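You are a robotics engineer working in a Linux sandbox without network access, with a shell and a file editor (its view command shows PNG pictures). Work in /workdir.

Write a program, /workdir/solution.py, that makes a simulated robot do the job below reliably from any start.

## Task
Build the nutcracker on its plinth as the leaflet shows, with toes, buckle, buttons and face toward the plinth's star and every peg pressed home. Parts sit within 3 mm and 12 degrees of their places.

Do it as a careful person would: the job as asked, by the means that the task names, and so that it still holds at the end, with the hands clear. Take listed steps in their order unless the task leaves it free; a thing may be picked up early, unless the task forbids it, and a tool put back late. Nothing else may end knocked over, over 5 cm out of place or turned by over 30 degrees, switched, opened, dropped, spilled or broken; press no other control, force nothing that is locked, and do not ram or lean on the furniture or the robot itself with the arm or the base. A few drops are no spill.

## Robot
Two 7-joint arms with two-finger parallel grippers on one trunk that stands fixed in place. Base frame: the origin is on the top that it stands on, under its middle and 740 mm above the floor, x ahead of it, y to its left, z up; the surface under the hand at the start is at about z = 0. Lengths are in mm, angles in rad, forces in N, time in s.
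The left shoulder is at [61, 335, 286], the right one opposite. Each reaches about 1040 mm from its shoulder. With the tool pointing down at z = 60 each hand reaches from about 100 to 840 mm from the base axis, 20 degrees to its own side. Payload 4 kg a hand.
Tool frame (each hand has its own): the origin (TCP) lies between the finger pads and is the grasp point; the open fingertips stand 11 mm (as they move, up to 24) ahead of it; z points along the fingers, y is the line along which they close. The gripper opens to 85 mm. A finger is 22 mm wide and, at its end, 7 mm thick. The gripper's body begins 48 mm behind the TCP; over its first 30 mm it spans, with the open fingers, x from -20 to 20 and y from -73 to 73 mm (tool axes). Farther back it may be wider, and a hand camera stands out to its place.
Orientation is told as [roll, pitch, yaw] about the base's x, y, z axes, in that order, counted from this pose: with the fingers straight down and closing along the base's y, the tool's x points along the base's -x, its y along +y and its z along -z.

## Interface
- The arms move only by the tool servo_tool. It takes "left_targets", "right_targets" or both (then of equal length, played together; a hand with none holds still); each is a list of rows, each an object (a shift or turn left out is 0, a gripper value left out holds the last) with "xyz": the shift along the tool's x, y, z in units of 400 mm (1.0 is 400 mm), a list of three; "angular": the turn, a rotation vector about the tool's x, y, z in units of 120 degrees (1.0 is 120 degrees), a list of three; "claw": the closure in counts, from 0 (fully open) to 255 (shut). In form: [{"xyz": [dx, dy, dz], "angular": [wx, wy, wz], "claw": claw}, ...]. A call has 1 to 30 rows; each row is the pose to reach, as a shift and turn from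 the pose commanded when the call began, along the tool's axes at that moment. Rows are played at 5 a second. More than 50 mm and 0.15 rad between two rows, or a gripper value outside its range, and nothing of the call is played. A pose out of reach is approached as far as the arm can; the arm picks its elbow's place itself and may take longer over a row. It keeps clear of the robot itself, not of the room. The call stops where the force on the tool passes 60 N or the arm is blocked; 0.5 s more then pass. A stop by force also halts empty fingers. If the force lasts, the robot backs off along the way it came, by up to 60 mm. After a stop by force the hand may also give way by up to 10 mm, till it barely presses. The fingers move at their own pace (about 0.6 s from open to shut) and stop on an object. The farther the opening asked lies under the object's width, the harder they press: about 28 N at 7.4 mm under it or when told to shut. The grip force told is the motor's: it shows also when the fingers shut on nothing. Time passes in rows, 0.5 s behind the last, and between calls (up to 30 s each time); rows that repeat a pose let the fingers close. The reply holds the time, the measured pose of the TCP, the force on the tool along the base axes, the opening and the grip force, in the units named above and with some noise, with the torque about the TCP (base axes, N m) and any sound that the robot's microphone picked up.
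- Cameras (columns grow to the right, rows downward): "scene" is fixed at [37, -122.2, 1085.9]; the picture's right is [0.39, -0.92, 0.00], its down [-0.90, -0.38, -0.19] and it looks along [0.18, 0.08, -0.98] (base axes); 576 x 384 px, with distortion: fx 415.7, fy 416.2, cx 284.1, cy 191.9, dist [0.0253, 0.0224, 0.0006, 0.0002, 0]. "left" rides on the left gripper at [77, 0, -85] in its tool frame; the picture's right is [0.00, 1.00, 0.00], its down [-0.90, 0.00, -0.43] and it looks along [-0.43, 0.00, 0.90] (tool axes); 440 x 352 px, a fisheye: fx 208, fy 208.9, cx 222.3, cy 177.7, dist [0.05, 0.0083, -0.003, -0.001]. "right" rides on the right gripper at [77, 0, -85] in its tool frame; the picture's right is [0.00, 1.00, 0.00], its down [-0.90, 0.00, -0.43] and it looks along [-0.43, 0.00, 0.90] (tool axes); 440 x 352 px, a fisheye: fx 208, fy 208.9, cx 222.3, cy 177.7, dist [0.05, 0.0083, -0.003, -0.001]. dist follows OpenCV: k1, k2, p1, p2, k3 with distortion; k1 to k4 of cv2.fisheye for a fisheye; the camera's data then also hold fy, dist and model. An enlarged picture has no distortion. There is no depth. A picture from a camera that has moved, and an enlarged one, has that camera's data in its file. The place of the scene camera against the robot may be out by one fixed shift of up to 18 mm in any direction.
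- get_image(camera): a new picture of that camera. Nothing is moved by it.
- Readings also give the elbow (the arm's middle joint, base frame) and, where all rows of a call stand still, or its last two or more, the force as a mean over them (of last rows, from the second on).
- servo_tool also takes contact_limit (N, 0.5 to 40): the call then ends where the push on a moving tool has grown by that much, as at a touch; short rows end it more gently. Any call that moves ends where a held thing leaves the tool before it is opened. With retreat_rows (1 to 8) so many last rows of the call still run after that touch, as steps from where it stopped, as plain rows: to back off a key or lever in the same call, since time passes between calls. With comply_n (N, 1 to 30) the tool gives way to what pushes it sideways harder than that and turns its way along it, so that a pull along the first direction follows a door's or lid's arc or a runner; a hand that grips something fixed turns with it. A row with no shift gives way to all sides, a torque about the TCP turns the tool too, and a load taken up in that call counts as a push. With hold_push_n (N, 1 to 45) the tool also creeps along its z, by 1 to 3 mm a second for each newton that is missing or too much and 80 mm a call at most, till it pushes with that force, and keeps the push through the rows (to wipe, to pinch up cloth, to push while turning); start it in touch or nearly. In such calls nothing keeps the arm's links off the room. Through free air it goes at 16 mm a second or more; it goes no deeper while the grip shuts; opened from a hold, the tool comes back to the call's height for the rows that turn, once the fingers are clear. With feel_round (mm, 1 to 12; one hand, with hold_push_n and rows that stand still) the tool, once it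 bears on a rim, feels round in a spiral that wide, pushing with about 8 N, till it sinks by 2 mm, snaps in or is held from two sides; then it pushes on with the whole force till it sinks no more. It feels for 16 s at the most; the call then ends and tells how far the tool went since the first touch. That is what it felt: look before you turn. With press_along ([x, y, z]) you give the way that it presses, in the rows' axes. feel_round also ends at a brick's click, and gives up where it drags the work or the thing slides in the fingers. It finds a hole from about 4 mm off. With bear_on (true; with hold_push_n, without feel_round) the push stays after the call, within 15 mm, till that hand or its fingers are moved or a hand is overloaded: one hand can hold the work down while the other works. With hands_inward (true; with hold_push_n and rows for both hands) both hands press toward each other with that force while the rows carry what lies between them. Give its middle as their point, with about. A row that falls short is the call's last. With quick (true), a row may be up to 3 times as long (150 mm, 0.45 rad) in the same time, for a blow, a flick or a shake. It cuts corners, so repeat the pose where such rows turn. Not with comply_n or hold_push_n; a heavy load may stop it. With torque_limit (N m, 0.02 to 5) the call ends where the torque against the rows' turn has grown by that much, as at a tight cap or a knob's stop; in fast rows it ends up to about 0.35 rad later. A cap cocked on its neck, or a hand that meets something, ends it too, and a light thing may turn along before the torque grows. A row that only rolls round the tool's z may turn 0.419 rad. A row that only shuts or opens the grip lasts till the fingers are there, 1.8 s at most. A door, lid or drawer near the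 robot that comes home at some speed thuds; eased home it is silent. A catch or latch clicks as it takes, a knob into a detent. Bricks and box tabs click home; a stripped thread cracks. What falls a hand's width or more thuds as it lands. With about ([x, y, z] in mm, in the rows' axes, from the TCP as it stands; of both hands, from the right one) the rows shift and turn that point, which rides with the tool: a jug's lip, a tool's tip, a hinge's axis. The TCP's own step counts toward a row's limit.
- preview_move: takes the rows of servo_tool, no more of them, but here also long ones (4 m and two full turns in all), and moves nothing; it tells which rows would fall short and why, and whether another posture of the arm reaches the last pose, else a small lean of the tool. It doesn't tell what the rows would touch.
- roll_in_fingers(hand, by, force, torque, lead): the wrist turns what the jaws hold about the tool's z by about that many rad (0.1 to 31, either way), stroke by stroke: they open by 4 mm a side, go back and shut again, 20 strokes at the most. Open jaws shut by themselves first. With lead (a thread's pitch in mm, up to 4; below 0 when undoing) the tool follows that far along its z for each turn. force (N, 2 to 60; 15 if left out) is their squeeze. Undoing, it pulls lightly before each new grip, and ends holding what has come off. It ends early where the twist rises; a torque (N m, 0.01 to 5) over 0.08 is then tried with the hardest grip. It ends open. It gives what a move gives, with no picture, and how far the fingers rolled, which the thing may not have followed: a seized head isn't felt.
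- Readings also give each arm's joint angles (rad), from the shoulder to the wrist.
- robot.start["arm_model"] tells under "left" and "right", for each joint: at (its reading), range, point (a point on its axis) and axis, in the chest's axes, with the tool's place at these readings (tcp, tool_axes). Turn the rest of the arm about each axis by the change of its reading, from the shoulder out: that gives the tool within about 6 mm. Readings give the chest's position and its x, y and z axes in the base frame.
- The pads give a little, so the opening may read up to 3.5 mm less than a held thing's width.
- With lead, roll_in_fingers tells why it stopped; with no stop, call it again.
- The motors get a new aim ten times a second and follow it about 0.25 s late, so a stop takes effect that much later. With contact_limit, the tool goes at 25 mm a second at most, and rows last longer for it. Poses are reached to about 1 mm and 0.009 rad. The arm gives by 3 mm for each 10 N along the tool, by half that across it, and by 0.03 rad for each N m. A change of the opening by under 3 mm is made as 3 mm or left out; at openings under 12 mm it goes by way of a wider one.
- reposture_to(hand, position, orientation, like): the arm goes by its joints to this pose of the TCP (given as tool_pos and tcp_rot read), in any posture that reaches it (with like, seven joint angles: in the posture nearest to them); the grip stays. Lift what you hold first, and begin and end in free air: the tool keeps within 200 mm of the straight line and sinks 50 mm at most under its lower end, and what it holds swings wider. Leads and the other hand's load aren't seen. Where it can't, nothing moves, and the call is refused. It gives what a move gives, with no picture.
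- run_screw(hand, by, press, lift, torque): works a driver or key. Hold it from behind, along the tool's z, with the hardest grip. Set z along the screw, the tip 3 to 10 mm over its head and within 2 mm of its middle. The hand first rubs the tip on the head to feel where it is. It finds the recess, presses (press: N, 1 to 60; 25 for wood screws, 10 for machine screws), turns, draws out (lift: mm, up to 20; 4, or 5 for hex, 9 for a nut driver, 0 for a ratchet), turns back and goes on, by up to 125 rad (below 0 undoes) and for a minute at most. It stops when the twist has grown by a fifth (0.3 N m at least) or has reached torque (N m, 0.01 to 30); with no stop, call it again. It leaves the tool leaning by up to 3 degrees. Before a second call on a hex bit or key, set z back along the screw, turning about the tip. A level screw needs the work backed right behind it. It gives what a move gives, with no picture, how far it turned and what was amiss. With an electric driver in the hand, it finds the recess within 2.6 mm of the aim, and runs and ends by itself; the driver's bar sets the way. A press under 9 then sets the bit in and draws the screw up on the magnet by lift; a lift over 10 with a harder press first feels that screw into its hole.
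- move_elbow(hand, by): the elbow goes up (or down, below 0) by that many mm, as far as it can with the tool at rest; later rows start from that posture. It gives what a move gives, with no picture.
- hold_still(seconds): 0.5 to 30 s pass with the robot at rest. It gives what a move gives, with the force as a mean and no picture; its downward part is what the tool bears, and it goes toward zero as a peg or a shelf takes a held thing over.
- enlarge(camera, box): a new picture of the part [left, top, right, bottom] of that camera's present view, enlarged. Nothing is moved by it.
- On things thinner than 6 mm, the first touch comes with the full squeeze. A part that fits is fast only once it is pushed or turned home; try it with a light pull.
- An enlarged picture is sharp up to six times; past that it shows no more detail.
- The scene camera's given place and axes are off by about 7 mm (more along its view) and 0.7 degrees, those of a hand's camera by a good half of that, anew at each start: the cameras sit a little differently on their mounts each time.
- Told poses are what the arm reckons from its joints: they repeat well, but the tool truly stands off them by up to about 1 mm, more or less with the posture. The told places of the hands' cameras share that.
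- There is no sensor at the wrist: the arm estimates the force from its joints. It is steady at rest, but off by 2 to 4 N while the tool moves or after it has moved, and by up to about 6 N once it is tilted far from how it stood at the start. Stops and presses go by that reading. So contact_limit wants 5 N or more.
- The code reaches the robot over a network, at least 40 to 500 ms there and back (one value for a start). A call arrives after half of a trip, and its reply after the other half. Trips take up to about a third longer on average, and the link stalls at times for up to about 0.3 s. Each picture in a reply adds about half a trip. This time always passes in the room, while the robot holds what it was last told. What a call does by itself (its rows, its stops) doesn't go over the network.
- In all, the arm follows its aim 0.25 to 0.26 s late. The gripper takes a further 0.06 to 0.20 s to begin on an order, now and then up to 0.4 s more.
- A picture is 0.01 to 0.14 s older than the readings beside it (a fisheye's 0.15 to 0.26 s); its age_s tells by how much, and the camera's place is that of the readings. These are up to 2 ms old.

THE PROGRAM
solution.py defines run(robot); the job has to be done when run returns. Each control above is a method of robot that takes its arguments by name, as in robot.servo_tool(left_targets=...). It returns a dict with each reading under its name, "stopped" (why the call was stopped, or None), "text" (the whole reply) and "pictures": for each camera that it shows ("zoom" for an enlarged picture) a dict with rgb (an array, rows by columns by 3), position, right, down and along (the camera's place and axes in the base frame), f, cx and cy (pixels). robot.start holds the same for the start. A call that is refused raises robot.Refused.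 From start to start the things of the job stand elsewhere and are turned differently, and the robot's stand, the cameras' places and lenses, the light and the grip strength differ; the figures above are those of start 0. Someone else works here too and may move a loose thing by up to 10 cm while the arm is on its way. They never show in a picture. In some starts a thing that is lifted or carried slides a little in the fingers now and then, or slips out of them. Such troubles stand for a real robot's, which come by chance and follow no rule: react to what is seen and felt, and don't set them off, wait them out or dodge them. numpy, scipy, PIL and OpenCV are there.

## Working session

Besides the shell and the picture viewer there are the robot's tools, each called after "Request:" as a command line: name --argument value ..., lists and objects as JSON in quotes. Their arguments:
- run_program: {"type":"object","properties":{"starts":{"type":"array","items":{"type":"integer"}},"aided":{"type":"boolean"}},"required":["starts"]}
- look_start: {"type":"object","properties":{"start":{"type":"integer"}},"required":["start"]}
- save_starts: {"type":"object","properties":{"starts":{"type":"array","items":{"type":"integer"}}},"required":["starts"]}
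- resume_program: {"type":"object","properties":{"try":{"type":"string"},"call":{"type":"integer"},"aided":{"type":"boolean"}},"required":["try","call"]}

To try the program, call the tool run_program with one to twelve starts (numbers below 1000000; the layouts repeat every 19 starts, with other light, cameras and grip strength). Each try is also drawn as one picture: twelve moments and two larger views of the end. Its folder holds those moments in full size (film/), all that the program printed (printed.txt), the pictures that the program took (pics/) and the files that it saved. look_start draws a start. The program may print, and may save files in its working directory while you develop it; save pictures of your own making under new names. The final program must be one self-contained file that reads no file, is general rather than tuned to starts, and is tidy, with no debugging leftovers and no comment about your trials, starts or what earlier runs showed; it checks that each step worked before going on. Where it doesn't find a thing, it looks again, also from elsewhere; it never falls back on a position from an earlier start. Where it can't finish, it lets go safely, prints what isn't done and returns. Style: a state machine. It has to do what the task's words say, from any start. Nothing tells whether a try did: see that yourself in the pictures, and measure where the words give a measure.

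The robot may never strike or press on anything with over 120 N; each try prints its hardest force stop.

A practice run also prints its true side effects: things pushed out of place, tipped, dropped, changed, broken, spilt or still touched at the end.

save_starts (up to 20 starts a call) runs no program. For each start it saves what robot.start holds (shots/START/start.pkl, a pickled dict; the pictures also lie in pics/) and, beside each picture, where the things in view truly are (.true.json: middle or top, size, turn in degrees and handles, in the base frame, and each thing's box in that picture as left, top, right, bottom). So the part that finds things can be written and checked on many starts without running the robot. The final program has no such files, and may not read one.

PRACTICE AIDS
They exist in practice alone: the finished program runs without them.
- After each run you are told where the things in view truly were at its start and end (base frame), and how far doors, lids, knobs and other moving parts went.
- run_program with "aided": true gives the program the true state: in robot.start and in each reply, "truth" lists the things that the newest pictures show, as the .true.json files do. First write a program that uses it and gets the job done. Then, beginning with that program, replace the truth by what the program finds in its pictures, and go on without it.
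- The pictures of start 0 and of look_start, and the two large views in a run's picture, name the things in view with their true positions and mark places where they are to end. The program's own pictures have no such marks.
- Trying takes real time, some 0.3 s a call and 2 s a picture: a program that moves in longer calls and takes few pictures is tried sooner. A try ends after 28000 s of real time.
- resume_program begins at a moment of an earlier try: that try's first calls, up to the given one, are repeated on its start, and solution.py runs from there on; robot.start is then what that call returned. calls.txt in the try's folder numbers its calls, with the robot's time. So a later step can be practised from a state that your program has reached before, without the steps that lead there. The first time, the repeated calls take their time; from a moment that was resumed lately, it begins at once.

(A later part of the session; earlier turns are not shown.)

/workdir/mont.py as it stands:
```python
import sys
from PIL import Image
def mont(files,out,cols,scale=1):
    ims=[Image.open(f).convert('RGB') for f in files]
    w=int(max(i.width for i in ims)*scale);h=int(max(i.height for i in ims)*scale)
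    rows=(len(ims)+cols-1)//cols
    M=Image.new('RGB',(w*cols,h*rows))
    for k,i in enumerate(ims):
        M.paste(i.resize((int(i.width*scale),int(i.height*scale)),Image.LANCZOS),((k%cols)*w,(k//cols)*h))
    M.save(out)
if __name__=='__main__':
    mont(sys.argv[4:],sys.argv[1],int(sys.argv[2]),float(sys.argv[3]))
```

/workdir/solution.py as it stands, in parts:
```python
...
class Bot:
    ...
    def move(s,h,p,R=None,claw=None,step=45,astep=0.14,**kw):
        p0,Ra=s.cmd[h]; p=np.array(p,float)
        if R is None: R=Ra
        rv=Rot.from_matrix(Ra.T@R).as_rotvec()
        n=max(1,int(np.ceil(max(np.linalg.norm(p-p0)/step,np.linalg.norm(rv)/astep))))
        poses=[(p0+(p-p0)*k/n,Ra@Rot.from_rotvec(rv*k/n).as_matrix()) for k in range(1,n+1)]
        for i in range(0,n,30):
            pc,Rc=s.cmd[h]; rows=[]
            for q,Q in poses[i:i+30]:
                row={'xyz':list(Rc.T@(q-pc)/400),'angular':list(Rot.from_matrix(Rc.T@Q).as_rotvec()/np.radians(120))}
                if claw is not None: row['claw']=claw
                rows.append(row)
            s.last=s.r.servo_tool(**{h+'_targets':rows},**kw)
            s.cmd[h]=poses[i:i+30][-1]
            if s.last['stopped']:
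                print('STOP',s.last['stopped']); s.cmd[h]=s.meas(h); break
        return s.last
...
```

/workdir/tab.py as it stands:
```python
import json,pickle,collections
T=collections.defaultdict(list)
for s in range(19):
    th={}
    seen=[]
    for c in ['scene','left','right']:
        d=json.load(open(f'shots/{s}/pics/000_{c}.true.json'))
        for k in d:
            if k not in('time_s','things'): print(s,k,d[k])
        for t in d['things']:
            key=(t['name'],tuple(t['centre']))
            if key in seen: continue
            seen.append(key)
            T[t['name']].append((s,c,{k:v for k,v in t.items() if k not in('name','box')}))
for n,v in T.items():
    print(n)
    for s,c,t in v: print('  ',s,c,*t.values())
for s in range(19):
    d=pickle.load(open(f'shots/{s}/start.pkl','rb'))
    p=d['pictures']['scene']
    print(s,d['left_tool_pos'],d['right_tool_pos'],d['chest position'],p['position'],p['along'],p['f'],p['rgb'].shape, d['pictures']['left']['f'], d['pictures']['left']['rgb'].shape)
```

Request:
run_program --starts '[1]' --aided true

```text
start 1: the program ran to its end; ended at 6 s after 9 calls; force stops 0; side effects: none; picture: runs/003_start1/film.png
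truly, at the start (base frame, mm): plinth middle [386.0, -29.0, 12.0], turned -87.0 degrees; belted waist middle [394.0, 262.0, 28.0], turned 75.0 degrees; bent arm middle [422.0, -241.0, 54.0], turned -90.0 degrees; straight arm middle [435.0, -308.0, 49.0], turned -90.0 degrees; long staff middle [435.0, -415.0, 96.0], turned -90.0 degrees; booted leg middle [195.0, 405.0, 10.0], turned 44.0 degrees; booted leg middle [309.0, 285.0, 46.0], turned -90.0 degrees; buttoned coat middle [425.0, 181.0, 34.0], turned -90.0 degrees; bearded head middle [588.0, 329.0, 17.0], turned 165.0 degrees; tall hat middle [199.0, -241.0, 20.0], turned -164.0 degrees; hat plume middle [222.0, -333.0, 8.0], turned -82.0 degrees; toy drum middle [315.0, -310.0, 23.0], turned -90.0 degrees; nutcracker leaflet middle [627.0, 59.0, 133.0], turned -91.0 degrees; head board middle [375.0, -320.0, 37.0], turned -90.0 degrees; body board middle [375.0, 250.0, 8.0], turned -90.0 degrees
truly, at the end (base frame, mm): plinth middle [386.0, -29.0, 12.0], turned -87.0 degrees; belted waist middle [394.0, 262.0, 28.0], turned 75.0 degrees; bent arm middle [422.0, -241.0, 54.0], turned -90.0 degrees; straight arm middle [435.0, -308.0, 49.0], turned -90.0 degrees; long staff middle [435.0, -415.0, 96.0], turned -90.0 degrees; booted leg middle [195.0, 405.0, 10.0], turned 44.0 degrees; booted leg middle [309.0, 285.0, 46.0], turned -90.0 degrees; buttoned coat middle [425.0, 181.0, 34.0], turned -90.0 degrees; bearded head middle [588.0, 329.0, 17.0], turned 165.0 degrees; tall hat middle [199.0, -241.0, 20.0], turned -164.0 degrees; hat plume middle [222.0, -333.0, 8.0], turned -82.0 degrees; toy drum middle [315.0, -310.0, 23.0], turned -90.0 degrees; nutcracker leaflet middle [627.0, 59.0, 133.0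], turned -91.0 degrees; head board middle [375.0, -320.0, 37.0], turned -90.0 degrees; body board middle [375.0, 250.0, 8.0], turned -90.0 degrees
es; it has an f, cx and cy of its own
{'position': array([ -28. ,  -16.8, 1033.5]), 'right': array([ 0.0392, -0.9992,  0.    ]), 'down': array([-0.9501, -0.0373, -0.3096]), 'along': array([ 0.3094,  0.0121, -0.9509]), 'f': 1315.6, 'cx': 376.9, 'cy': 509.4, 'age_s': 0.076} (384, 576, 3)
t: 5.0
left_tool_pos: [449.5, 59.3, 259.4]
left_tcp_rot: [-0.003, -0.503, 0.002]
left_force: [0.6, 2.5, 0.3]
left_wrist_torque: [-0.24, 0.23, -0.17]
left_grip_width: 85.1
left_gripper_force: 0.0
left_joint angles: [0.742, 0.23, -0.12, 1.895, 0.595, 0.759, 1.902]
left_elbow: [134.1, 270.0, 696.0]
right_tool_pos: [479.8, -255.7, 281.8]
right_tcp_rot: [0.002, 0.0, -0.002]
right_force: [0.3, 0.5, 0.7]
right_wrist_torque: [-0.05, 0.06, 0.03]
right_grip_width: 85.1
right_gripper_force: 0.1
right_joint angles: [-0.569, 0.581, -1.222, 1.548, 0.548, 1.4, 2.445]
right_elbow: [245.1, -460.0, 640.9]
left joints allow a turn about the tool's z of: [1.222, -6.283]
chest position: [-0.0, 0.1, 285.6]
chest axes: [[1.0, 0.0, 0.0], [0.0, 1.0, 0.0], [0.0, 0.0, 1.0]]
taken
0.91 times; it has an f, cx and cy of its own
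{'position': array([341.8,  58.8, 297.1]), 'right': array([ 3.0e-04,  1.0e+00, -2.8e-03]), 'down': array([0.5839, 0.0021, 0.8118]), 'along': array([ 0.8118, -0.002 , -0.5839]), 'f': 189.2, 'cx': 224.7, 'cy': 252.2, 'age_s': 0.226} (440, 440, 3)
2.54 times; it has an f, cx and cy of its own
{'position': array([341.9,  58.8, 297.1]), 'right': array([ 3.0e-04,  1.0e+00, -2.8e-03]), 'down': array([0.5839, 0.0022, 0.8118]), 'along': array([ 0.8118, -0.0019, -0.5839]), 'f': 528.9, 'cx': 444.5, 'cy': 459.4, 'age_s': 0.226} (440, 440, 3)
2.57 times; it has an f, cx and cy of its own
{'position': array([341.9,  58.7, 297.1]), 'right': array([ 2.0e-04,  1.0e+00, -2.8e-03]), 'down': array([0.5839, 0.0022, 0.8118]), 'along': array([ 0.8118, -0.0019, -0.5839]), 'f': 535.0, 'cx': 8.9, 'cy': 459.7, 'age_s': 0.204} (440, 440, 3)
2.75 times; it has an f, cx and cy of its own
{'position': array([341.9,  58.7, 297.1]), 'right': array([ 2.0e-04,  1.0e+00, -2.8e-03]), 'down': array([0.584 , 0.0022, 0.8118]), 'along': array([ 0.8118, -0.0019, -0.584 ]), 'f': 572.3, 'cx': 446.2, 'cy': 91.2, 'age_s': 0.214} (440, 440, 3)
2.79 times; it has an f, cx and cy of its own
{'position': array([341.9,  58.7, 297.1]), 'right': array([ 2.0e-04,  1.0e+00, -2.7e-03]), 'down': array([0.584 , 0.0022, 0.8117]), 'along': array([ 0.8117, -0.0018, -0.584 ]), 'f': 581.2, 'cx': 6.6, 'cy': 90.3, 'age_s': 0.224} (440, 440, 3)
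```

```bash
cd /workdir; ls -R runs/003_start1; cat runs/003_start1/calls.txt; head -c 5000 runs/003_start1/printed.txt
```

```text
runs/003_start1:
calls.txt
film
film.png
pics
printed.txt
solution.py

runs/003_start1/film:
00_0s.png
01_0s.png
02_0s.png
03_5s.png
04_5s.png
05_5s.png
06_5s.png
07_5s.png
08_5s.png
09_6s.png
10_6s.png
11_6s.png

runs/003_start1/pics:
000_left.json
000_left.png
000_right.json
000_right.png
000_scene.json
000_scene.png
002_zoom.json
002_zoom.png
005_left.json
005_left.png
006_zoom.json
006_zoom.png
007_zoom.json
007_zoom.png
008_zoom.json
008_zoom.png
009_zoom.json
009_zoom.png
010_zoom.json
010_zoom.png
1 2.3 s servo_tool
2 2.4 s enlarge
3 5.0 s servo_tool
4 5.1 s get_image
5 5.2 s enlarge
6 5.3 s enlarge
7 5.4 s enlarge
8 5.5 s enlarge
9 5.6 s enlarge
[{'name': 'plinth', 'centre': [386.0, -29.0, 12.0], 'size': [140.0, 100.0, 24.0], 'yaw': -87.0, 'tilt': 0, 'foot_top_z': [0.0, 24.0]}, {'name': 'belted waist', 'centre': [394.0, 262.0, 28.0], 'size': [62.0, 42.0, 26.0], 'yaw': 75.0, 'tilt': 0, 'foot_top_z': [15.0, 41.0]}, {'name': 'bent arm', 'centre': [422.0, -241.0, 54.0], 'size': [34.0, 45.0, 49.0], 'yaw': -90.0, 'tilt': 2, 'foot_top_z': [29.0, 79.0]}, {'name': 'straight arm', 'centre': [435.0, -308.0, 49.0], 'size': [34.0, 18.0, 60.0], 'yaw': -90.0, 'tilt': 1, 'foot_top_z': [19.0, 79.0]}, {'name': 'long staff', 'centre': [435.0, -415.0, 96.0], 'size': [14.0, 14.0, 186.0], 'yaw': -90.0, 'tilt': 0, 'foot_top_z': [3.0, 189.0]}, {'name': 'booted leg', 'centre': [195.0, 405.0, 10.0], 'size': [22.0, 33.0, 82.0], 'yaw': 44.0, 'tilt': 89, 'foot_top_z': [-3.0, 24.0]}, {'name': 'booted leg', 'centre': [309.0, 285.0, 46.0], 'size': [22.0, 33.0, 82.0], 'yaw': -90.0, 'tilt': 0, 'foot_top_z': [5.0, 87.0]}, {'name': 'buttoned coat', 'centre': [425.0,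 181.0, 34.0], 'size': [62.0, 40.0, 58.0], 'yaw': -90.0, 'tilt': 0, 'foot_top_z': [5.0, 63.0]}, {'name': 'bearded head', 'centre': [588.0, 329.0, 17.0], 'size': [34.0, 34.0, 50.0], 'yaw': 165.0, 'tilt': 90, 'foot_top_z': [-6.0, 40.0]}, {'name': 'tall hat', 'centre': [199.0, -241.0, 20.0], 'size': [40.0, 40.0, 52.0], 'yaw': -164.0, 'tilt': 89, 'foot_top_z': [-9.0, 49.0]}, {'name': 'hat plume', 'centre': [222.0, -333.0, 8.0], 'size': [15.0, 15.0, 36.0], 'yaw': -82.0, 'tilt': 90, 'foot_top_z': [0.0, 15.0]}, {'name': 'toy drum', 'centre': [315.0, -310.0, 23.0], 'size': [30.0, 30.0, 36.0], 'yaw': -90.0, 'tilt': 0, 'foot_top_z': [5.0, 41.0]}, {'name': 'nutcracker leaflet', 'centre': [627.0, 59.0, 133.0], 'size': [420.0, 193.0, 265.0], 'yaw': -91.0, 'tilt': 0, 'foot_top_z': [0.0, 265.0]}, {'name': 'head board', 'centre': [375.0, -320.0, 37.0], 'size': [270.0, 220.0, 73.0], 'yaw': -90.0, 'tilt': 0, 'foot_top_z': [0.0, 73.0]}, {'name': 'body board', 'centre': [375.0, 250.0, 8.0], 'size': [270.0, 220.0, 15.0], 'yaw': -90.0, 'tilt': 0, 'foot_top_z': [0.0, 15.0]}]
t: 2.3
left_tool_pos: [380.6, 248.7, 349.0]
left_tcp_rot: [0.0, 0.0, 0.002]
left_force: [2.9, 1.4, 1.0]
left_wrist_torque: [-0.07, 0.51, 0.0]
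left_grip_width: 85.1
left_gripper_force: 0.0
left_joint angles: [-0.124, 0.063, -0.393, 1.665, 0.024, 1.419, 2.868]
left_elbow: [82.9, 339.0, 705.9]
right_tool_pos: [479.8, -255.8, 281.8]
right_tcp_rot: [0.002, 0.0, -0.002]
right_force: [0.3, 0.5, 0.8]
right_wrist_torque: [-0.04, 0.06, 0.04]
right_grip_width: 85.1
right_gripper_force: 0.0
right_joint angles: [-0.569, 0.579, -1.222, 1.548, 0.548, 1.4, 2.445]
right_elbow: [245.1, -460.0, 640.9]
left joints allow a turn about the tool's z of: [0.175, -5.934]
chest position: [-0.0, 0.1, 285.6]
chest axes: [[1.0, 0.0, 0.0], [0.0, 1.0, 0.0], [0.0, 0.0, 1.0]]
dict_keys(['stopped', 'text', 't', 'left_tool_pos', 'left_tcp_rot', 'left_force', 'left_wrist_torque', 'left_grip_width', 'left_gripper_force', 'left_joint angles', 'left_elbow', 'right_tool_pos', 'right_tcp_rot', 'right_force', 'right_wrist_torque', 'right_grip_width', 'right_gripper_force', 'right_joint angles', 'right_elbow', "left joints allow a turn about the tool's z of", 'chest position', 'chest axes', 'truth', 'pictures']) dict_keys([])
2.62 times; it has an f, cx and cy of its own
{'position': array([ -28. ,  -16.8, 1033.5]), 'right': array([ 0.0392, -0.9992,  0.    ]), 'down': array([-0.9501, -0.0373, -0.3096]), 'along': array([ 0.3094,  0.0121, -0.9509]), 'f': 1315.6, 'cx': 376.9, 'cy': 509.4, 'age_s': 0.076} (384, 576, 3)
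t: 5.0
left_tool_pos: [449.5, 59.3, 259.4]
left_tcp_rot: [-0.003, -0.503, 0.002]
left_force: [0.6, 2.5, 0.3]
left_wrist_torque: [-0.24, 0.23, -0.17]
left_grip_width: 85.1
left_gripper_force: 0.0
left_joint angles: [0.742, 0.23, -0.12, 1.895, 0.595, 0.759, 1.902]
left_elbow: [134.1, 270.0, 696.0]
right_tool_pos: [479.8, -255.7, 281.8]
right_tcp_rot: [0.002, 0.0, -0.002]
right_force: [0.3, 0.5, 0.7]
right_wrist_torque: [-0.05, 0.06, 0.03]
right_grip_width: 85.1
right_gripper_force: 0.1
right_joint angles: [-0.569, 0.581, -1.222, 1.548, 0.548, 1.4, 2.445]
right_elbow: [245.1, -460.0, 640.9]
left joints allow a turn about the tool's z of: [1.222, -6.283]
chest position: [-0.0, 0.1, 285.6]
chest axes: [[1.0, 0.0, 0.0], [0.0, 1.0, 0.0], [0.0, 0.0, 1.0]]
taken
0.91 times; it has an f, cx and cy of its own
{'position': array([341.8,  58.8, 297.1]), 'right': array([ 3.0e-04,  1.0e+00, -2.8e-03]), 'down': array([0.5839, 0.0021, 0.8118]), 'along': array([ 0.8118, -0.002 , -0.5839]), 'f': 189.2, 'cx': 224.7, 'cy': 252.2, 'age_s': 0.226} (440, 440, 3)
2.54 times; it has an f, cx and cy of its own
{'position': array([341.9,  58.8, 297.1]), 'right': array([ 3.0e-04,  1.0e+00, -2.8e-03]), 'down': array([0.5839, 0.0022, 0.8118]), 'along': array([ 0.8118, -0.0019, -0.5839]), 'f': 528.9, 'cx': 444.5, 'cy': 459.4, 'age_s': 0.226} (440, 440, 3)
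2.57 times; it has an f, cx and cy of its own
{'position': array([341.9,  58.7, 297.
```

View /workdir/runs/003_start1/film.png

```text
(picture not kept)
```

```bash
cd /workdir; python3 - <<'E'
from PIL import Image
fs=['010','009','008','007']
M=Image.new('RGB',(1760,1760))
for k,f in enumerate(fs):
    M.paste(Image.open(f'runs/003_start1/pics/{f}_zoom.png').rotate(180).resize((880,880),Image.LANCZOS),((k%2)*880,(k//2)*880))
M.save('v/a.png')
E
```

```text
(no output)
```

View /workdir/v/a.png

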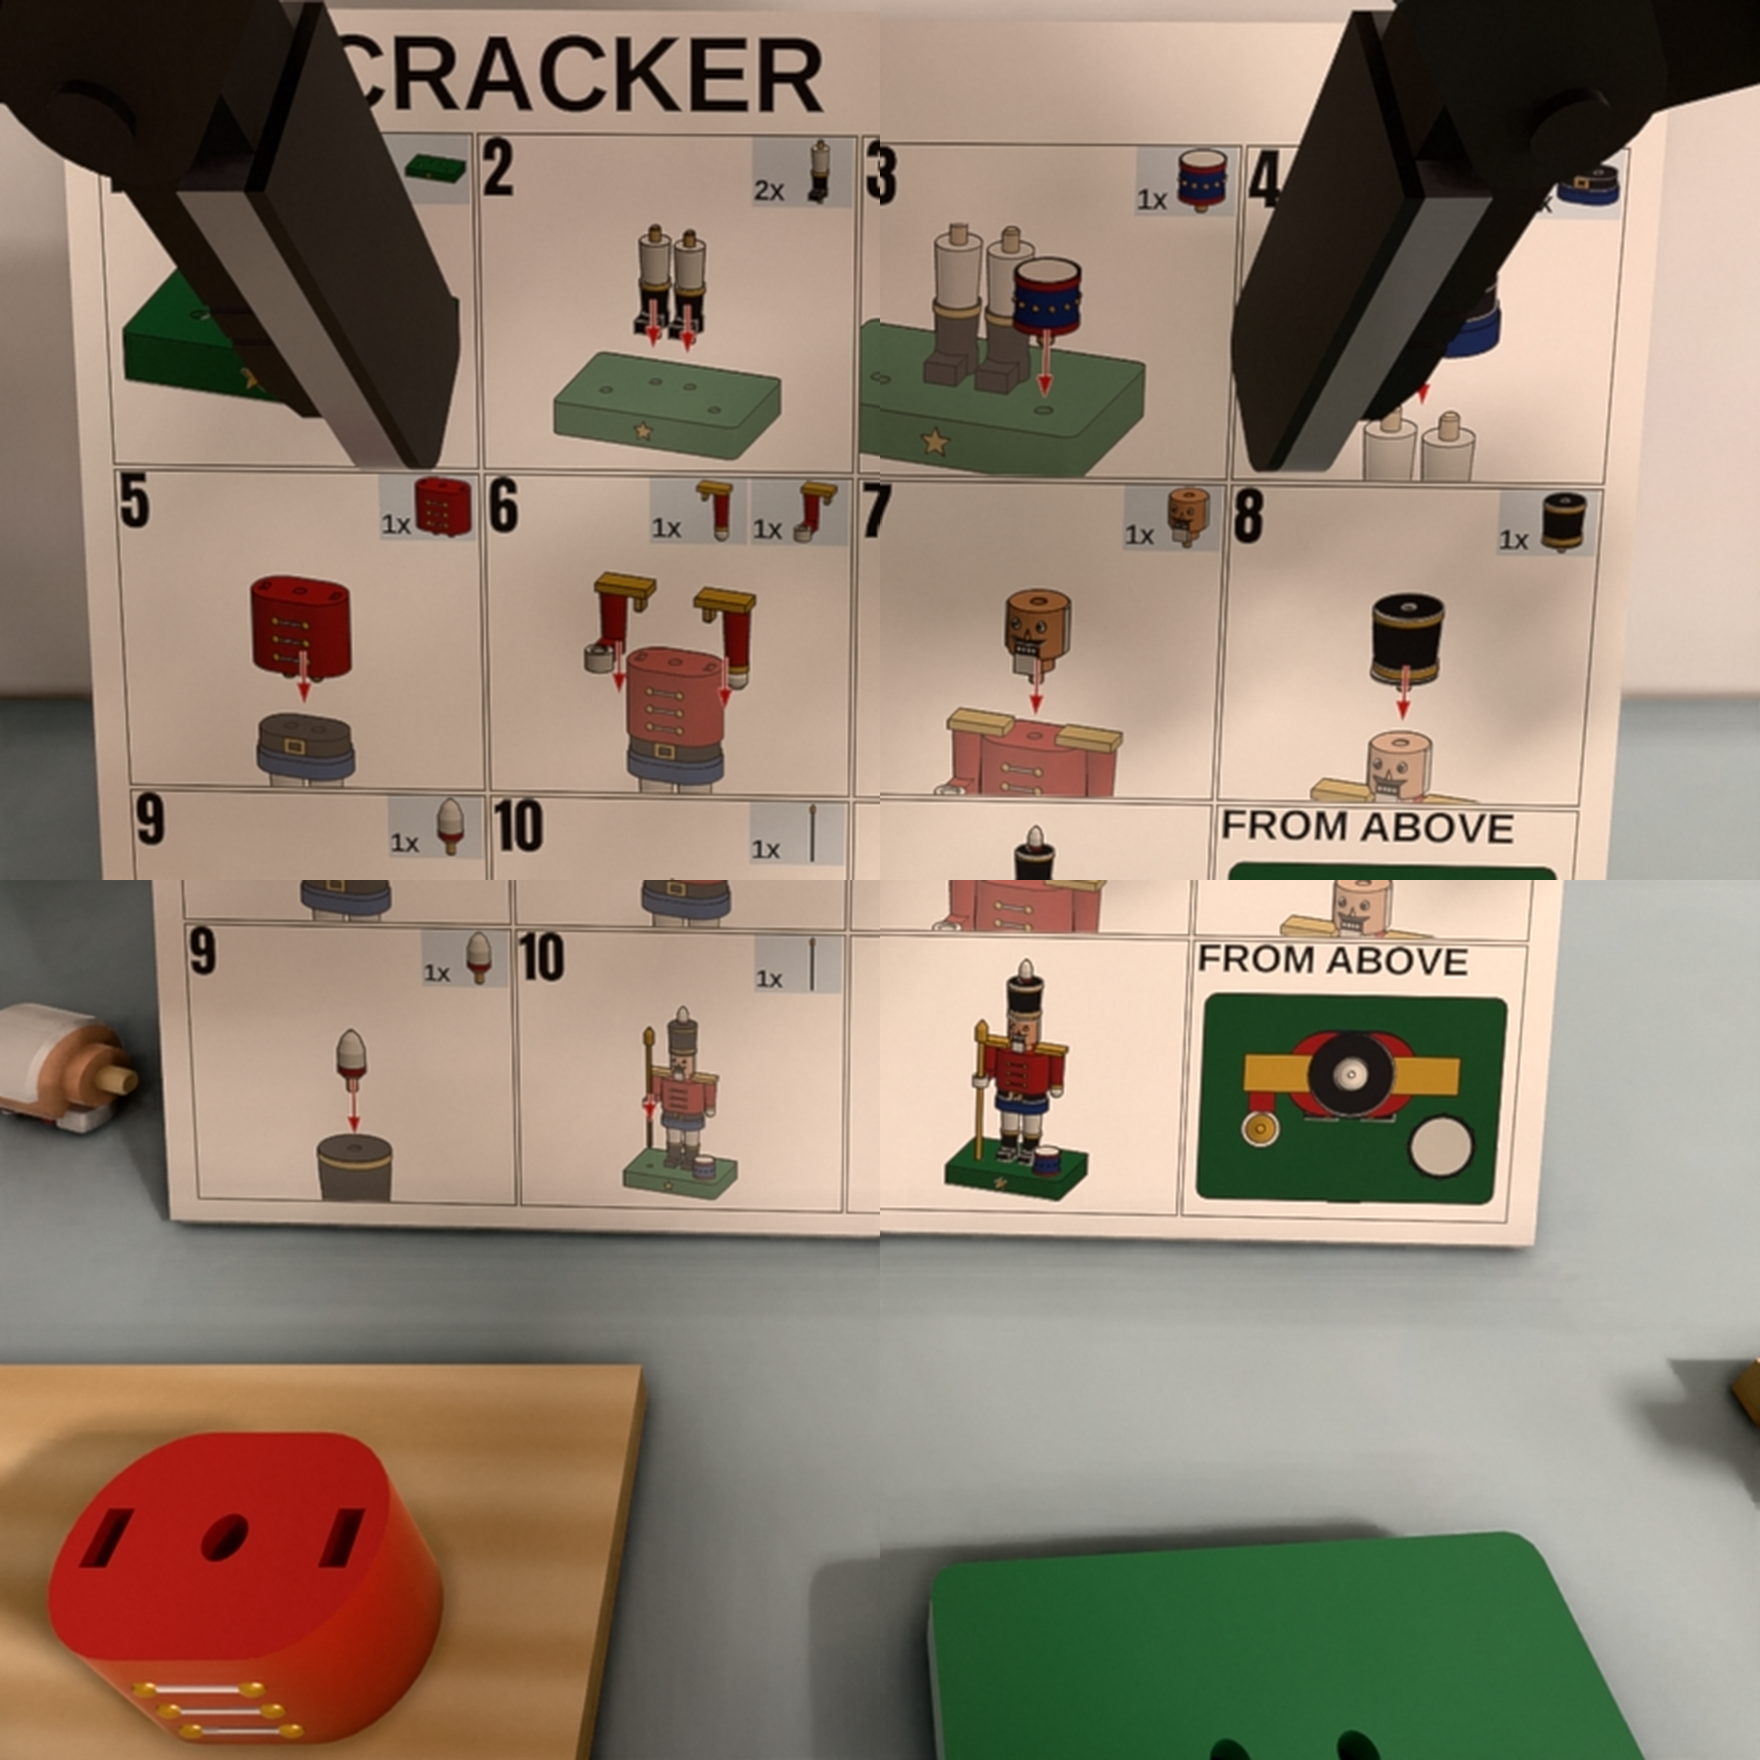

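```bash
mkdir -p /workdir/dev; cd /workdir
cat > dev/kin0.py <<'E'
import numpy as np, time, pickle
from scipy.spatial.transform import Rotation as Rot
from PIL import Image
R0=np.diag([-1.,1.,-1.])
def rpy2R(r): return Rot.from_euler('xyz',r).as_matrix()@R0
def R2rpy(R): return Rot.from_matrix(R@R0).as_euler('xyz')
def skew(a): return np.array([[0,-a[2],a[1]],[a[2],0,-a[0]],[-a[1],a[0],0]])
class Chain:
    def __init__(s,m,chest):
        s.at=np.array(m['at']); s.lo,s.hi=np.array(m['range']).T
        s.pt=np.array(m['point'])+chest; s.ax=np.array(m['axis']); s.ax/=np.linalg.norm(s.ax,axis=1)[:,None]
        s.tcp=np.array(m['tcp'])+chest; s.R=Rot.from_matrix(np.array(m['tool_axes']).T).as_matrix()
        s.K=[skew(a) for a in s.ax]
    def fk(s,q):
        q=np.atleast_2d(q); n=len(q); R=np.tile(np.eye(3),(n,1,1)); t=np.zeros((n,3)); P=[];A=[]
        for i in range(7):
            P.append(R@s.pt[i]+t); A.append(R@s.ax[i])
            d=(q[:,i]-s.at[i])[:,None,None]; K=s.K[i]
            R=R@(np.eye(3)+np.sin(d)*K+(1-np.cos(d))*(K@K)); t=P[-1]-R@s.pt[i]
        return R@s.tcp+t,R@s.R,np.stack(P,1),np.stack(A,1)
    def ik(s,p,R,q,it=60):
        q=np.array(np.atleast_2d(q),float)
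        for k in range(it):
            pp,RR,P,A=s.fk(q)
            e=np.concatenate([(p-pp)/300,Rot.from_matrix(R@RR.transpose(0,2,1)).as_rotvec()],1)
            J=np.concatenate([np.cross(A,pp[:,None]-P)/300,A],2).transpose(0,2,1)
            dq=(J.transpose(0,2,1)@np.linalg.solve(J@J.transpose(0,2,1)+1e-3*np.eye(6),e[...,None]))[...,0]
            dq*=np.minimum(1,0.5/(np.abs(dq).max(1,keepdims=True)+1e-9))
            q=q+dq; q[:,::2]=(q[:,::2]+np.pi)%(2*np.pi)-np.pi
            q[:,1::2]=np.clip(q[:,1::2],s.lo[1::2]+.05,s.hi[1::2]-.05)
        ok=(np.linalg.norm(e,axis=1)<3e-3)&(np.abs(q[:,::2])<3.0).all(1)
        return q,ok
CAM=np.array([77,0,-85.])
def look_R(d,up_hint):
    d=np.array(d,float);d/=np.linalg.norm(d)
    dn=-np.array(up_hint,float);dn-=d*(dn@d);dn/=np.linalg.norm(dn)
    rt=np.cross(dn,d)
    C=np.array([[0,1,0],[-0.902,0,-0.432],[-0.432,0,0.902]]).T
    return Rot.from_matrix(np.array([rt,dn,d]).T@C.T).as_matrix()
def project(pic,X):
    X=np.atleast_2d(X)-pic['position']; x,y,z=X@pic['right'],X@pic['down'],X@pic['along']
    if pic.get('model')=='fisheye':
        r=np.hypot(x,y)+1e-9; th=np.arctan2(r,z); k=pic['dist']; td=th*(1+k[0]*th**2+k[1]*th**4+k[2]*th**6+k[3]*th**8)
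        return np.stack([pic['f']*td*x/r+pic['cx'],pic['fy']*td*y/r+pic['cy']],1)
    return np.stack([pic['f']*x/z+pic['cx'],pic.get('fy',pic['f'])*y/z+pic['cy']],1)
class Bot:
    def __init__(s,robot):
        s.r=robot; s.last=robot.start
        s.cmd={h:s.meas(h) for h in('left','right')}
        s.ch={h:Chain(robot.start['arm_model'][h],np.array(robot.start['chest position'])) for h in s.cmd}
        s.shots=[]; s.fish={h:robot.start['pictures'][h] for h in s.cmd}
    def meas(s,h): return np.array(s.last[h+'_tool_pos']),rpy2R(s.last[h+'_tcp_rot'])
    def q(s,h): return np.array(s.last[h+'_joint angles'])
    def move(s,h,p,R=None,claw=None,step=45,astep=0.14,extra=0,**kw):
        p0,Ra=s.cmd[h]; p=np.array(p,float)
        if R is None: R=Ra
        rv=Rot.from_matrix(Ra.T@R).as_rotvec()
        n=max(1,int(np.ceil(max(np.linalg.norm(p-p0)/step,np.linalg.norm(rv)/astep))))
        poses=[(p0+(p-p0)*k/n,Ra@Rot.from_rotvec(rv*k/n).as_matrix()) for k in range(1,n+1)]
        poses+=poses[-1:]*extra
        for i in range(0,len(poses),30):
            pc,Rc=s.cmd[h]; rows=[]
            for q,Q in poses[i:i+30]:
                row={'xyz':list(Rc.T@(q-pc)/400),'angular':list(Rot.from_matrix(Rc.T@Q).as_rotvec()/np.radians(120))}
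                if claw is not None: row['claw']=claw
                rows.append(row)
            s.last=s.r.servo_tool(**{h+'_targets':rows},**kw)
            s.cmd[h]=poses[i:i+30][-1]
            if s.last['stopped']:
                print('STOP',s.last['stopped']); s.cmd[h]=s.meas(h); break
        return s.last
    def solve(s,h,p,R):
        c=s.ch[h]; az=np.arctan2(p[1]-c.pt[0][1],p[0]-c.pt[0][0])
        seeds=np.array([[-az+a,0.4,b,1.6,w5,w6,w7] for a,b in((0,0),(.6,-.6),(-.6,.6)) for w5,w6 in((0,1.2),(1.5,1),(-1.5,1),(0,-.8)) for w7 in(-2,0,2)]+[s.q(h)])
        q,ok=c.ik(p,R,seeds)
        if not ok.any(): return None
        q=q[ok]; P=c.fk(q)[2]
        cost=np.abs(q-s.q(h)).sum(1)*.3-P[:,3,2]/100+2*(np.abs(q[:,5])<.3)
        return q[np.argmin(cost)]
    def rep(s,h,p,R):
        q=s.solve(h,np.array(p,float),R)
        if q is None: print('no ik'); return False
        try: s.last=s.r.reposture_to(hand=h,position=[float(x) for x in p],orientation=[float(x) for x in R2rpy(R)],like=[float(x) for x in q])
        except s.r.Refused as e: print('refused',e); return False
        s.cmd[h]=(np.array(p,float),R)
        print('rep t',s.last['t'],s.last['stopped'],np.round(q,2),np.round(s.q(h),2),np.round(s.meas(h)[0]-p,1))
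        return True
    def zoom(s,h,X,rad,tag='',by=None):
        p,R=s.meas(h); C=R@np.array([[0,1,0],[-0.902,0,-0.432],[-0.432,0,0.902]]).T
        pic=dict(s.fish[h],position=p+R@CAM,right=C[:,0],down=C[:,1],along=C[:,2])
        u=project(pic,X)[0]; w=max(36,208*rad/np.linalg.norm(X-pic['position']))
        box=[int(max(0,u[0]-w)),int(max(0,u[1]-w)),int(min(440,u[0]+w)),int(min(352,u[1]+w))]
        r=s.r.enlarge(camera=h,box=box); z=r['pictures']['zoom']
        z.update(tag=tag,hand=h,tool=s.meas(h),box=box,other=s.meas('left' if h=='right' else 'right'),q=s.q(h)); s.shots.append(z); return z
    def view(s,h,X,az,el,dist,rad,tag='',high=300):
        X=np.array(X,float); az,el=np.radians([az,el])
        d=-np.array([np.cos(az)*np.cos(el),np.sin(az)*np.cos(el),np.sin(el)])
        R=look_R(d,[np.cos(az),np.sin(az),-1]); p=X-d*dist-R@CAM
        if s.solve(h,p,R) is None: print('no ik',tag,az); return
        pc=s.cmd[h][0]
        if pc[2]<high: s.move(h,[pc[0],pc[1],high])
        if not s.rep(h,[p[0],p[1],max(high,p[2])],R): return
        s.move(h,p,R,extra=1)
        return s.zoom(h,X,rad,tag)
    def save(s,name): pickle.dump(s.shots,open(name,'wb'))
E
cat dev/kin0.py > solution.py; cat >> solution.py <<'E'
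def run(robot):
    b=Bot(robot)
    T={t['name']:np.array(t['centre']) for t in robot.start['truth']}
    legs=[np.array(t['centre']) for t in robot.start['truth'] if t['name']=='booted leg']
    b.move('right',[400,-400,400])
    P=T['plinth']+[0,0,12]
    for az,el in((180,89),(90,89),(0,89),(180,50),(120,55),(240,55)):
        b.view('left',P,az,el,200,95,'plinth')
    for az,el in((180,89),(180,40),(225,40),(270,35),(90,45),(0,65)):
        if b.view('left',T['buttoned coat'],az,el,190,45,'coat') is not None:
            b.zoom('left',T['belted waist'],42,'waist')
            b.zoom('left',legs[1],48,'leg')
    for az,el in((0,89),(0,45),(45,45),(300,45),(90,55)):
        b.view('left',legs[0],az,el,190,50,'leglying')
    for az,el in((180,89),(180,45),(130,45),(75,45)):
        b.view('left',T['bearded head'],az,el,190,35,'head')
    b.move('left',[400,400,400])
    for az,el in((180,89),(180,40),(135,40),(90,40),(0,55),(225,55)):
        if b.view('right',T['bent arm'],az,el,200,40,'bent') is not None:
            b.zoom('right',T['straight arm'],40,'straight')
            b.zoom('right',T['toy drum'],28,'drum')
            b.zoom('right',T['long staff'],100,'staff')
    for az,el in((0,89),(0,45),(60,45),(110,45),(-50,50)):
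        if b.view('right',T['tall hat'],az,el,190,38,'hat') is not None:
            b.zoom('right',T['hat plume'],22,'plume')
    b.save('shots1.pkl')
E
```

```text
(no output)
```

Request:
run_program --starts '[1]' --aided true

```text
start 1: the program ran to its end; ended at 244 s after 131 calls; force stops 0; side effects: none; picture: runs/004_start1/film.png
truly, at the start (base frame, mm): plinth middle [386.0, -29.0, 12.0], turned -87.0 degrees; belted waist middle [394.0, 262.0, 28.0], turned 75.0 degrees; bent arm middle [422.0, -241.0, 54.0], turned -90.0 degrees; straight arm middle [435.0, -308.0, 49.0], turned -90.0 degrees; long staff middle [435.0, -415.0, 96.0], turned -90.0 degrees; booted leg middle [195.0, 405.0, 10.0], turned 44.0 degrees; booted leg middle [309.0, 285.0, 46.0], turned -90.0 degrees; buttoned coat middle [425.0, 181.0, 34.0], turned -90.0 degrees; bearded head middle [588.0, 329.0, 17.0], turned 165.0 degrees; tall hat middle [199.0, -241.0, 20.0], turned -164.0 degrees; hat plume middle [222.0, -333.0, 8.0], turned -82.0 degrees; toy drum middle [315.0, -310.0, 23.0], turned -90.0 degrees; nutcracker leaflet middle [627.0, 59.0, 133.0], turned -91.0 degrees; head board middle [375.0, -320.0, 37.0], turned -90.0 degrees; body board middle [375.0, 250.0, 8.0], turned -90.0 degrees
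truly, at the end (base frame, mm): plinth middle [386.0, -29.0, 12.0], turned -87.0 degrees; belted waist middle [394.0, 262.0, 28.0], turned 75.0 degrees; bent arm middle [422.0, -241.0, 54.0], turned -90.0 degrees; straight arm middle [435.0, -308.0, 49.0], turned -90.0 degrees; long staff middle [435.0, -415.0, 96.0], turned -90.0 degrees; booted leg middle [195.0, 405.0, 10.0], turned 44.0 degrees; booted leg middle [309.0, 285.0, 46.0], turned -90.0 degrees; buttoned coat middle [425.0, 181.0, 34.0], turned -90.0 degrees; bearded head middle [588.0, 329.0, 17.0], turned 165.0 degrees; tall hat middle [199.0, -241.0, 20.0], turned -164.0 degrees; hat plume middle [222.0, -333.0, 8.0], turned -82.0 degrees; toy drum middle [315.0, -310.0, 23.0], turned -90.0 degrees; head board middle [375.0, -320.0, 37.0], turned -90.0 degrees; body board middle [375.0, 250.0, 8.0], turned -90.0 degrees
7 1.14] [-0.3  0.4  0.2]
rep t 88.2 None [ 0.34  0.59  0.12  1.15 -0.16  1.82  2.91] [ 0.3   0.59  0.04  1.15 -0.13  1.81  2.88] [-0.  -0.1 -0.2]
rep t 95.7 None [ 0.24 -0.1  -0.36  2.06  0.27  0.83  2.39] [ 0.32 -0.1  -0.29  2.06  0.29  0.84  2.37] [ 0.  -0.2  0.1]
rep t 104.8 None [ 0.54  0.19 -0.34  1.77  0.51  1.27  1.3 ] [ 0.54  0.19 -0.34  1.78  0.51  1.27  1.3 ] [-0.1  0.3 -0.3]
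rep t 111.3 None [ 0.54  0.53 -0.37  1.33  0.5   1.72  0.64] [ 0.55  0.53 -0.36  1.34  0.49  1.72  0.65] [ 0.2  0.3 -0.2]
rep t 121.9 None [-0.15  0.18 -0.22  1.75 -0.32  1.21 -1.52] [-0.11  0.17 -0.17  1.75 -0.33  1.22 -1.51] [-0.1  0.2  0.2]
rep t 129.6 None [ 0.18  0.24 -0.26  1.62  0.07  1.28 -0.45] [ 0.16  0.24 -0.29  1.62  0.08  1.29 -0.46] [ 0.6 -0.1 -0.1]
no ik leglying 0.0
rep t 135.7 None [-0.54 -0.02 -0.26  1.96  0.09  1.52  0.26] [-0.39 -0.02 -0.11  1.97  0.09  1.52  0.26] [-0.3  0.3 -0.2]
rep t 141.1 None [-0.41 -0.02  0.23  1.96 -0.04  1.53 -0.14] [-0.55 -0.01  0.1   1.96 -0.05  1.53 -0.13] [-0.2  0.4 -0.4]
no ik leglying 5.235987755982989
no ik leglying 1.5707963267948966
no ik
rep t 154.2 None [-0.47  0.28 -0.61  1.66  0.24  0.92  2.93] [-0.49  0.29 -0.64  1.66  0.26  0.92  2.91] [-0.2  0.1  0.2]
rep t 172.7 None [-0.51  0.4  -0.4   1.48 -0.15  1.12 -2.07] [-0.47  0.39 -0.34  1.48 -0.18  1.12 -2.04] [-0.5 -0.  -0.2]
rep t 179.5 None [-0.36  0.7  -0.3   0.95 -0.12  1.64 -1.19] [-0.36  0.7  -0.3   0.94 -0.12  1.65 -1.2 ] [0.2 0.3 0. ]
rep t 187.6 None [-0.07  0.6  -0.45  1.2   0.1   1.8   2.79] [-0.08  0.6  -0.45  1.2   0.11  1.8   2.78] [ 0.1 -0.2  0.2]
no ik bent 3.141592653589793
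rep t 195.9 None [ 0.3   0.09 -0.47  1.89  0.5   1.2   1.4 ] [ 0.31  0.1  -0.46  1.89  0.5   1.21  1.4 ] [0.2 0.2 0. ]
rep t 202.0 None [ 0.32  0.4  -0.45  1.51  0.47  1.58  0.73] [ 0.34  0.4  -0.43  1.51  0.47  1.58  0.74] [ 0.2  0.6 -0.4]
rep t 209.1 None [ 0.02  0.36 -0.26  1.47  0.05  1.49 -0.27] [ 0.05  0.35 -0.21  1.47  0.03  1.48 -0.26] [ 0.1  0.3 -0.4]
rep t 219.4 None [-0.06  0.04 -0.18  1.86 -0.11  1.12 -2.43] [ 0.03  0.03 -0.09  1.87 -0.11  1.12 -2.42] [ 0.2  0.1 -0.1]
no ik hat 0.0
rep t 229.8 None [-0.03  0.   -0.34  1.94 -0.1   1.52 -0.28] [ 0.04 -0.   -0.26  1.95 -0.1   1.52 -0.29] [-0.5  0.2  0. ]
rep t 235.7 None [ 0.27  0.02 -0.51  1.93  0.09  1.53  0.24] [ 0.23  0.02 -0.55  1.93  0.1   1.53  0.24] [ 0.3  0.7 -0.2]
rep t 241.8 None [ 0.41 -0.16 -0.63  2.05  0.17  1.44  0.86] [ 0.44 -0.16 -0.6   2.06  0.18  1.44  0.85] [ 0.3 -0.5 -0.1]
no ik hat -0.8726646259971648
```

```bash
cd /workdir; ls runs/004_start1; find . -name 'shots1.pkl'; cat > dev/show.py <<'E'
import sys,pickle
from PIL import Image,ImageDraw
def show(shots,idx,out,cols=4,size=440):
    rows=(len(idx)+cols-1)//cols
    M=Image.new('RGB',(size*cols,size*rows))
    for k,i in enumerate(idx):
        im=Image.fromarray(shots[i]['rgb']); s=size/max(im.size); im=im.resize((int(im.width*s),int(im.height*s)),Image.LANCZOS)
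        ImageDraw.Draw(im).text((3,3),f"{i} {shots[i].get('tag','')}",fill=(255,0,255))
        M.paste(im,((k%cols)*size,(k//cols)*size))
    M.save(out)
if __name__=='__main__':
    S=pickle.load(open(sys.argv[1],'rb'))
    idx=[i for i,s in enumerate(S) if s['tag'] in sys.argv[2].split(',')]
    show(S,idx,'/workdir/v/a.png',int(sys.argv[3]),int(sys.argv[4]))
E
python3 dev/show.py $(find . -name 'shots1.pkl'|head -1) coat,waist,leg,leglying,head 6 320
```

```text
calls.txt
film
film.png
pics
printed.txt
shots1.pkl
solution.py
./runs/004_start1/shots1.pkl
```

View /workdir/v/a.png

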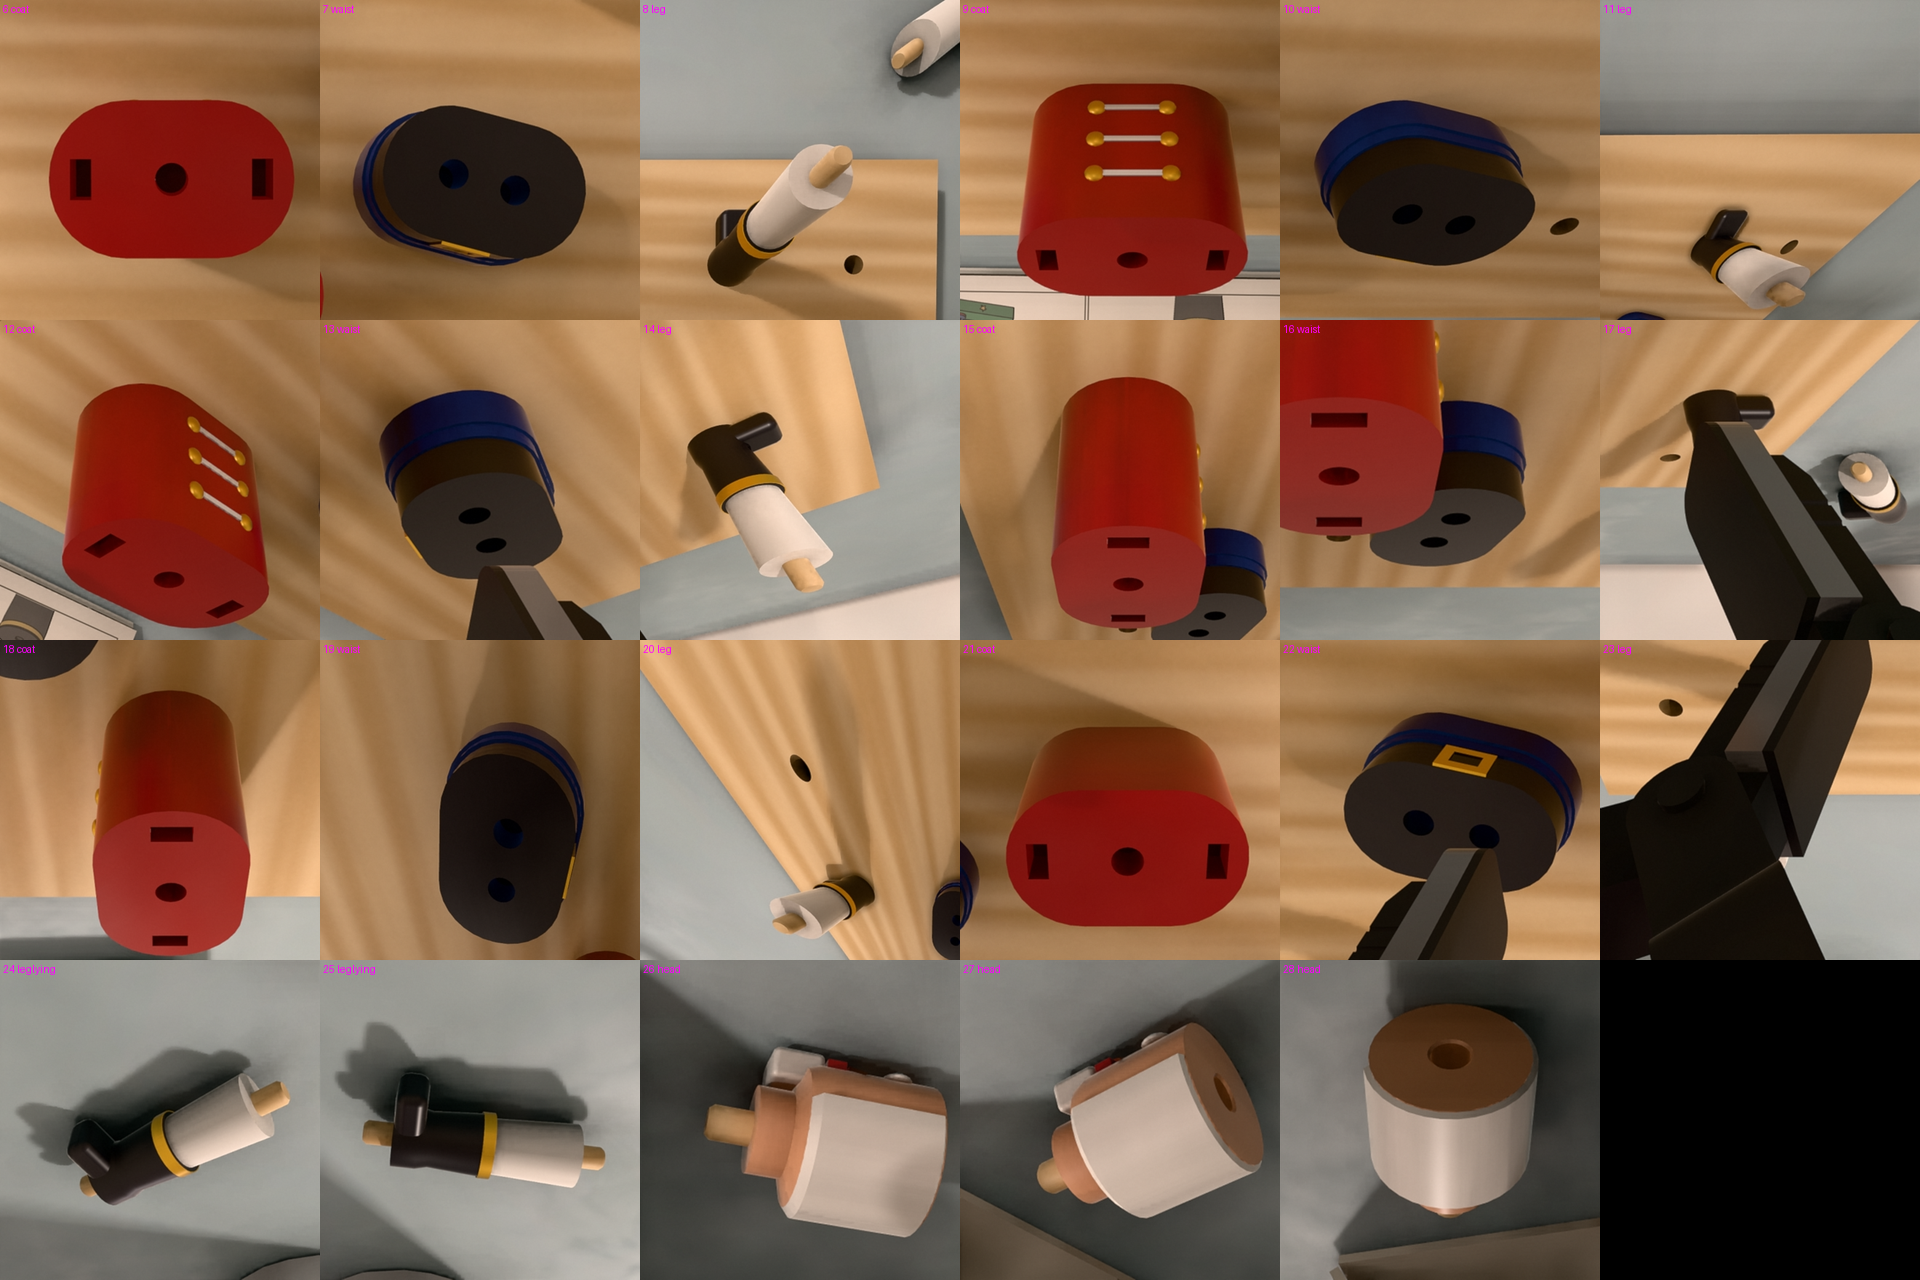

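```bash
cd /workdir; python3 dev/show.py runs/004_start1/shots1.pkl plinth,bent,straight,drum,staff,hat,plume 7 270
```

```text
(no output)
```

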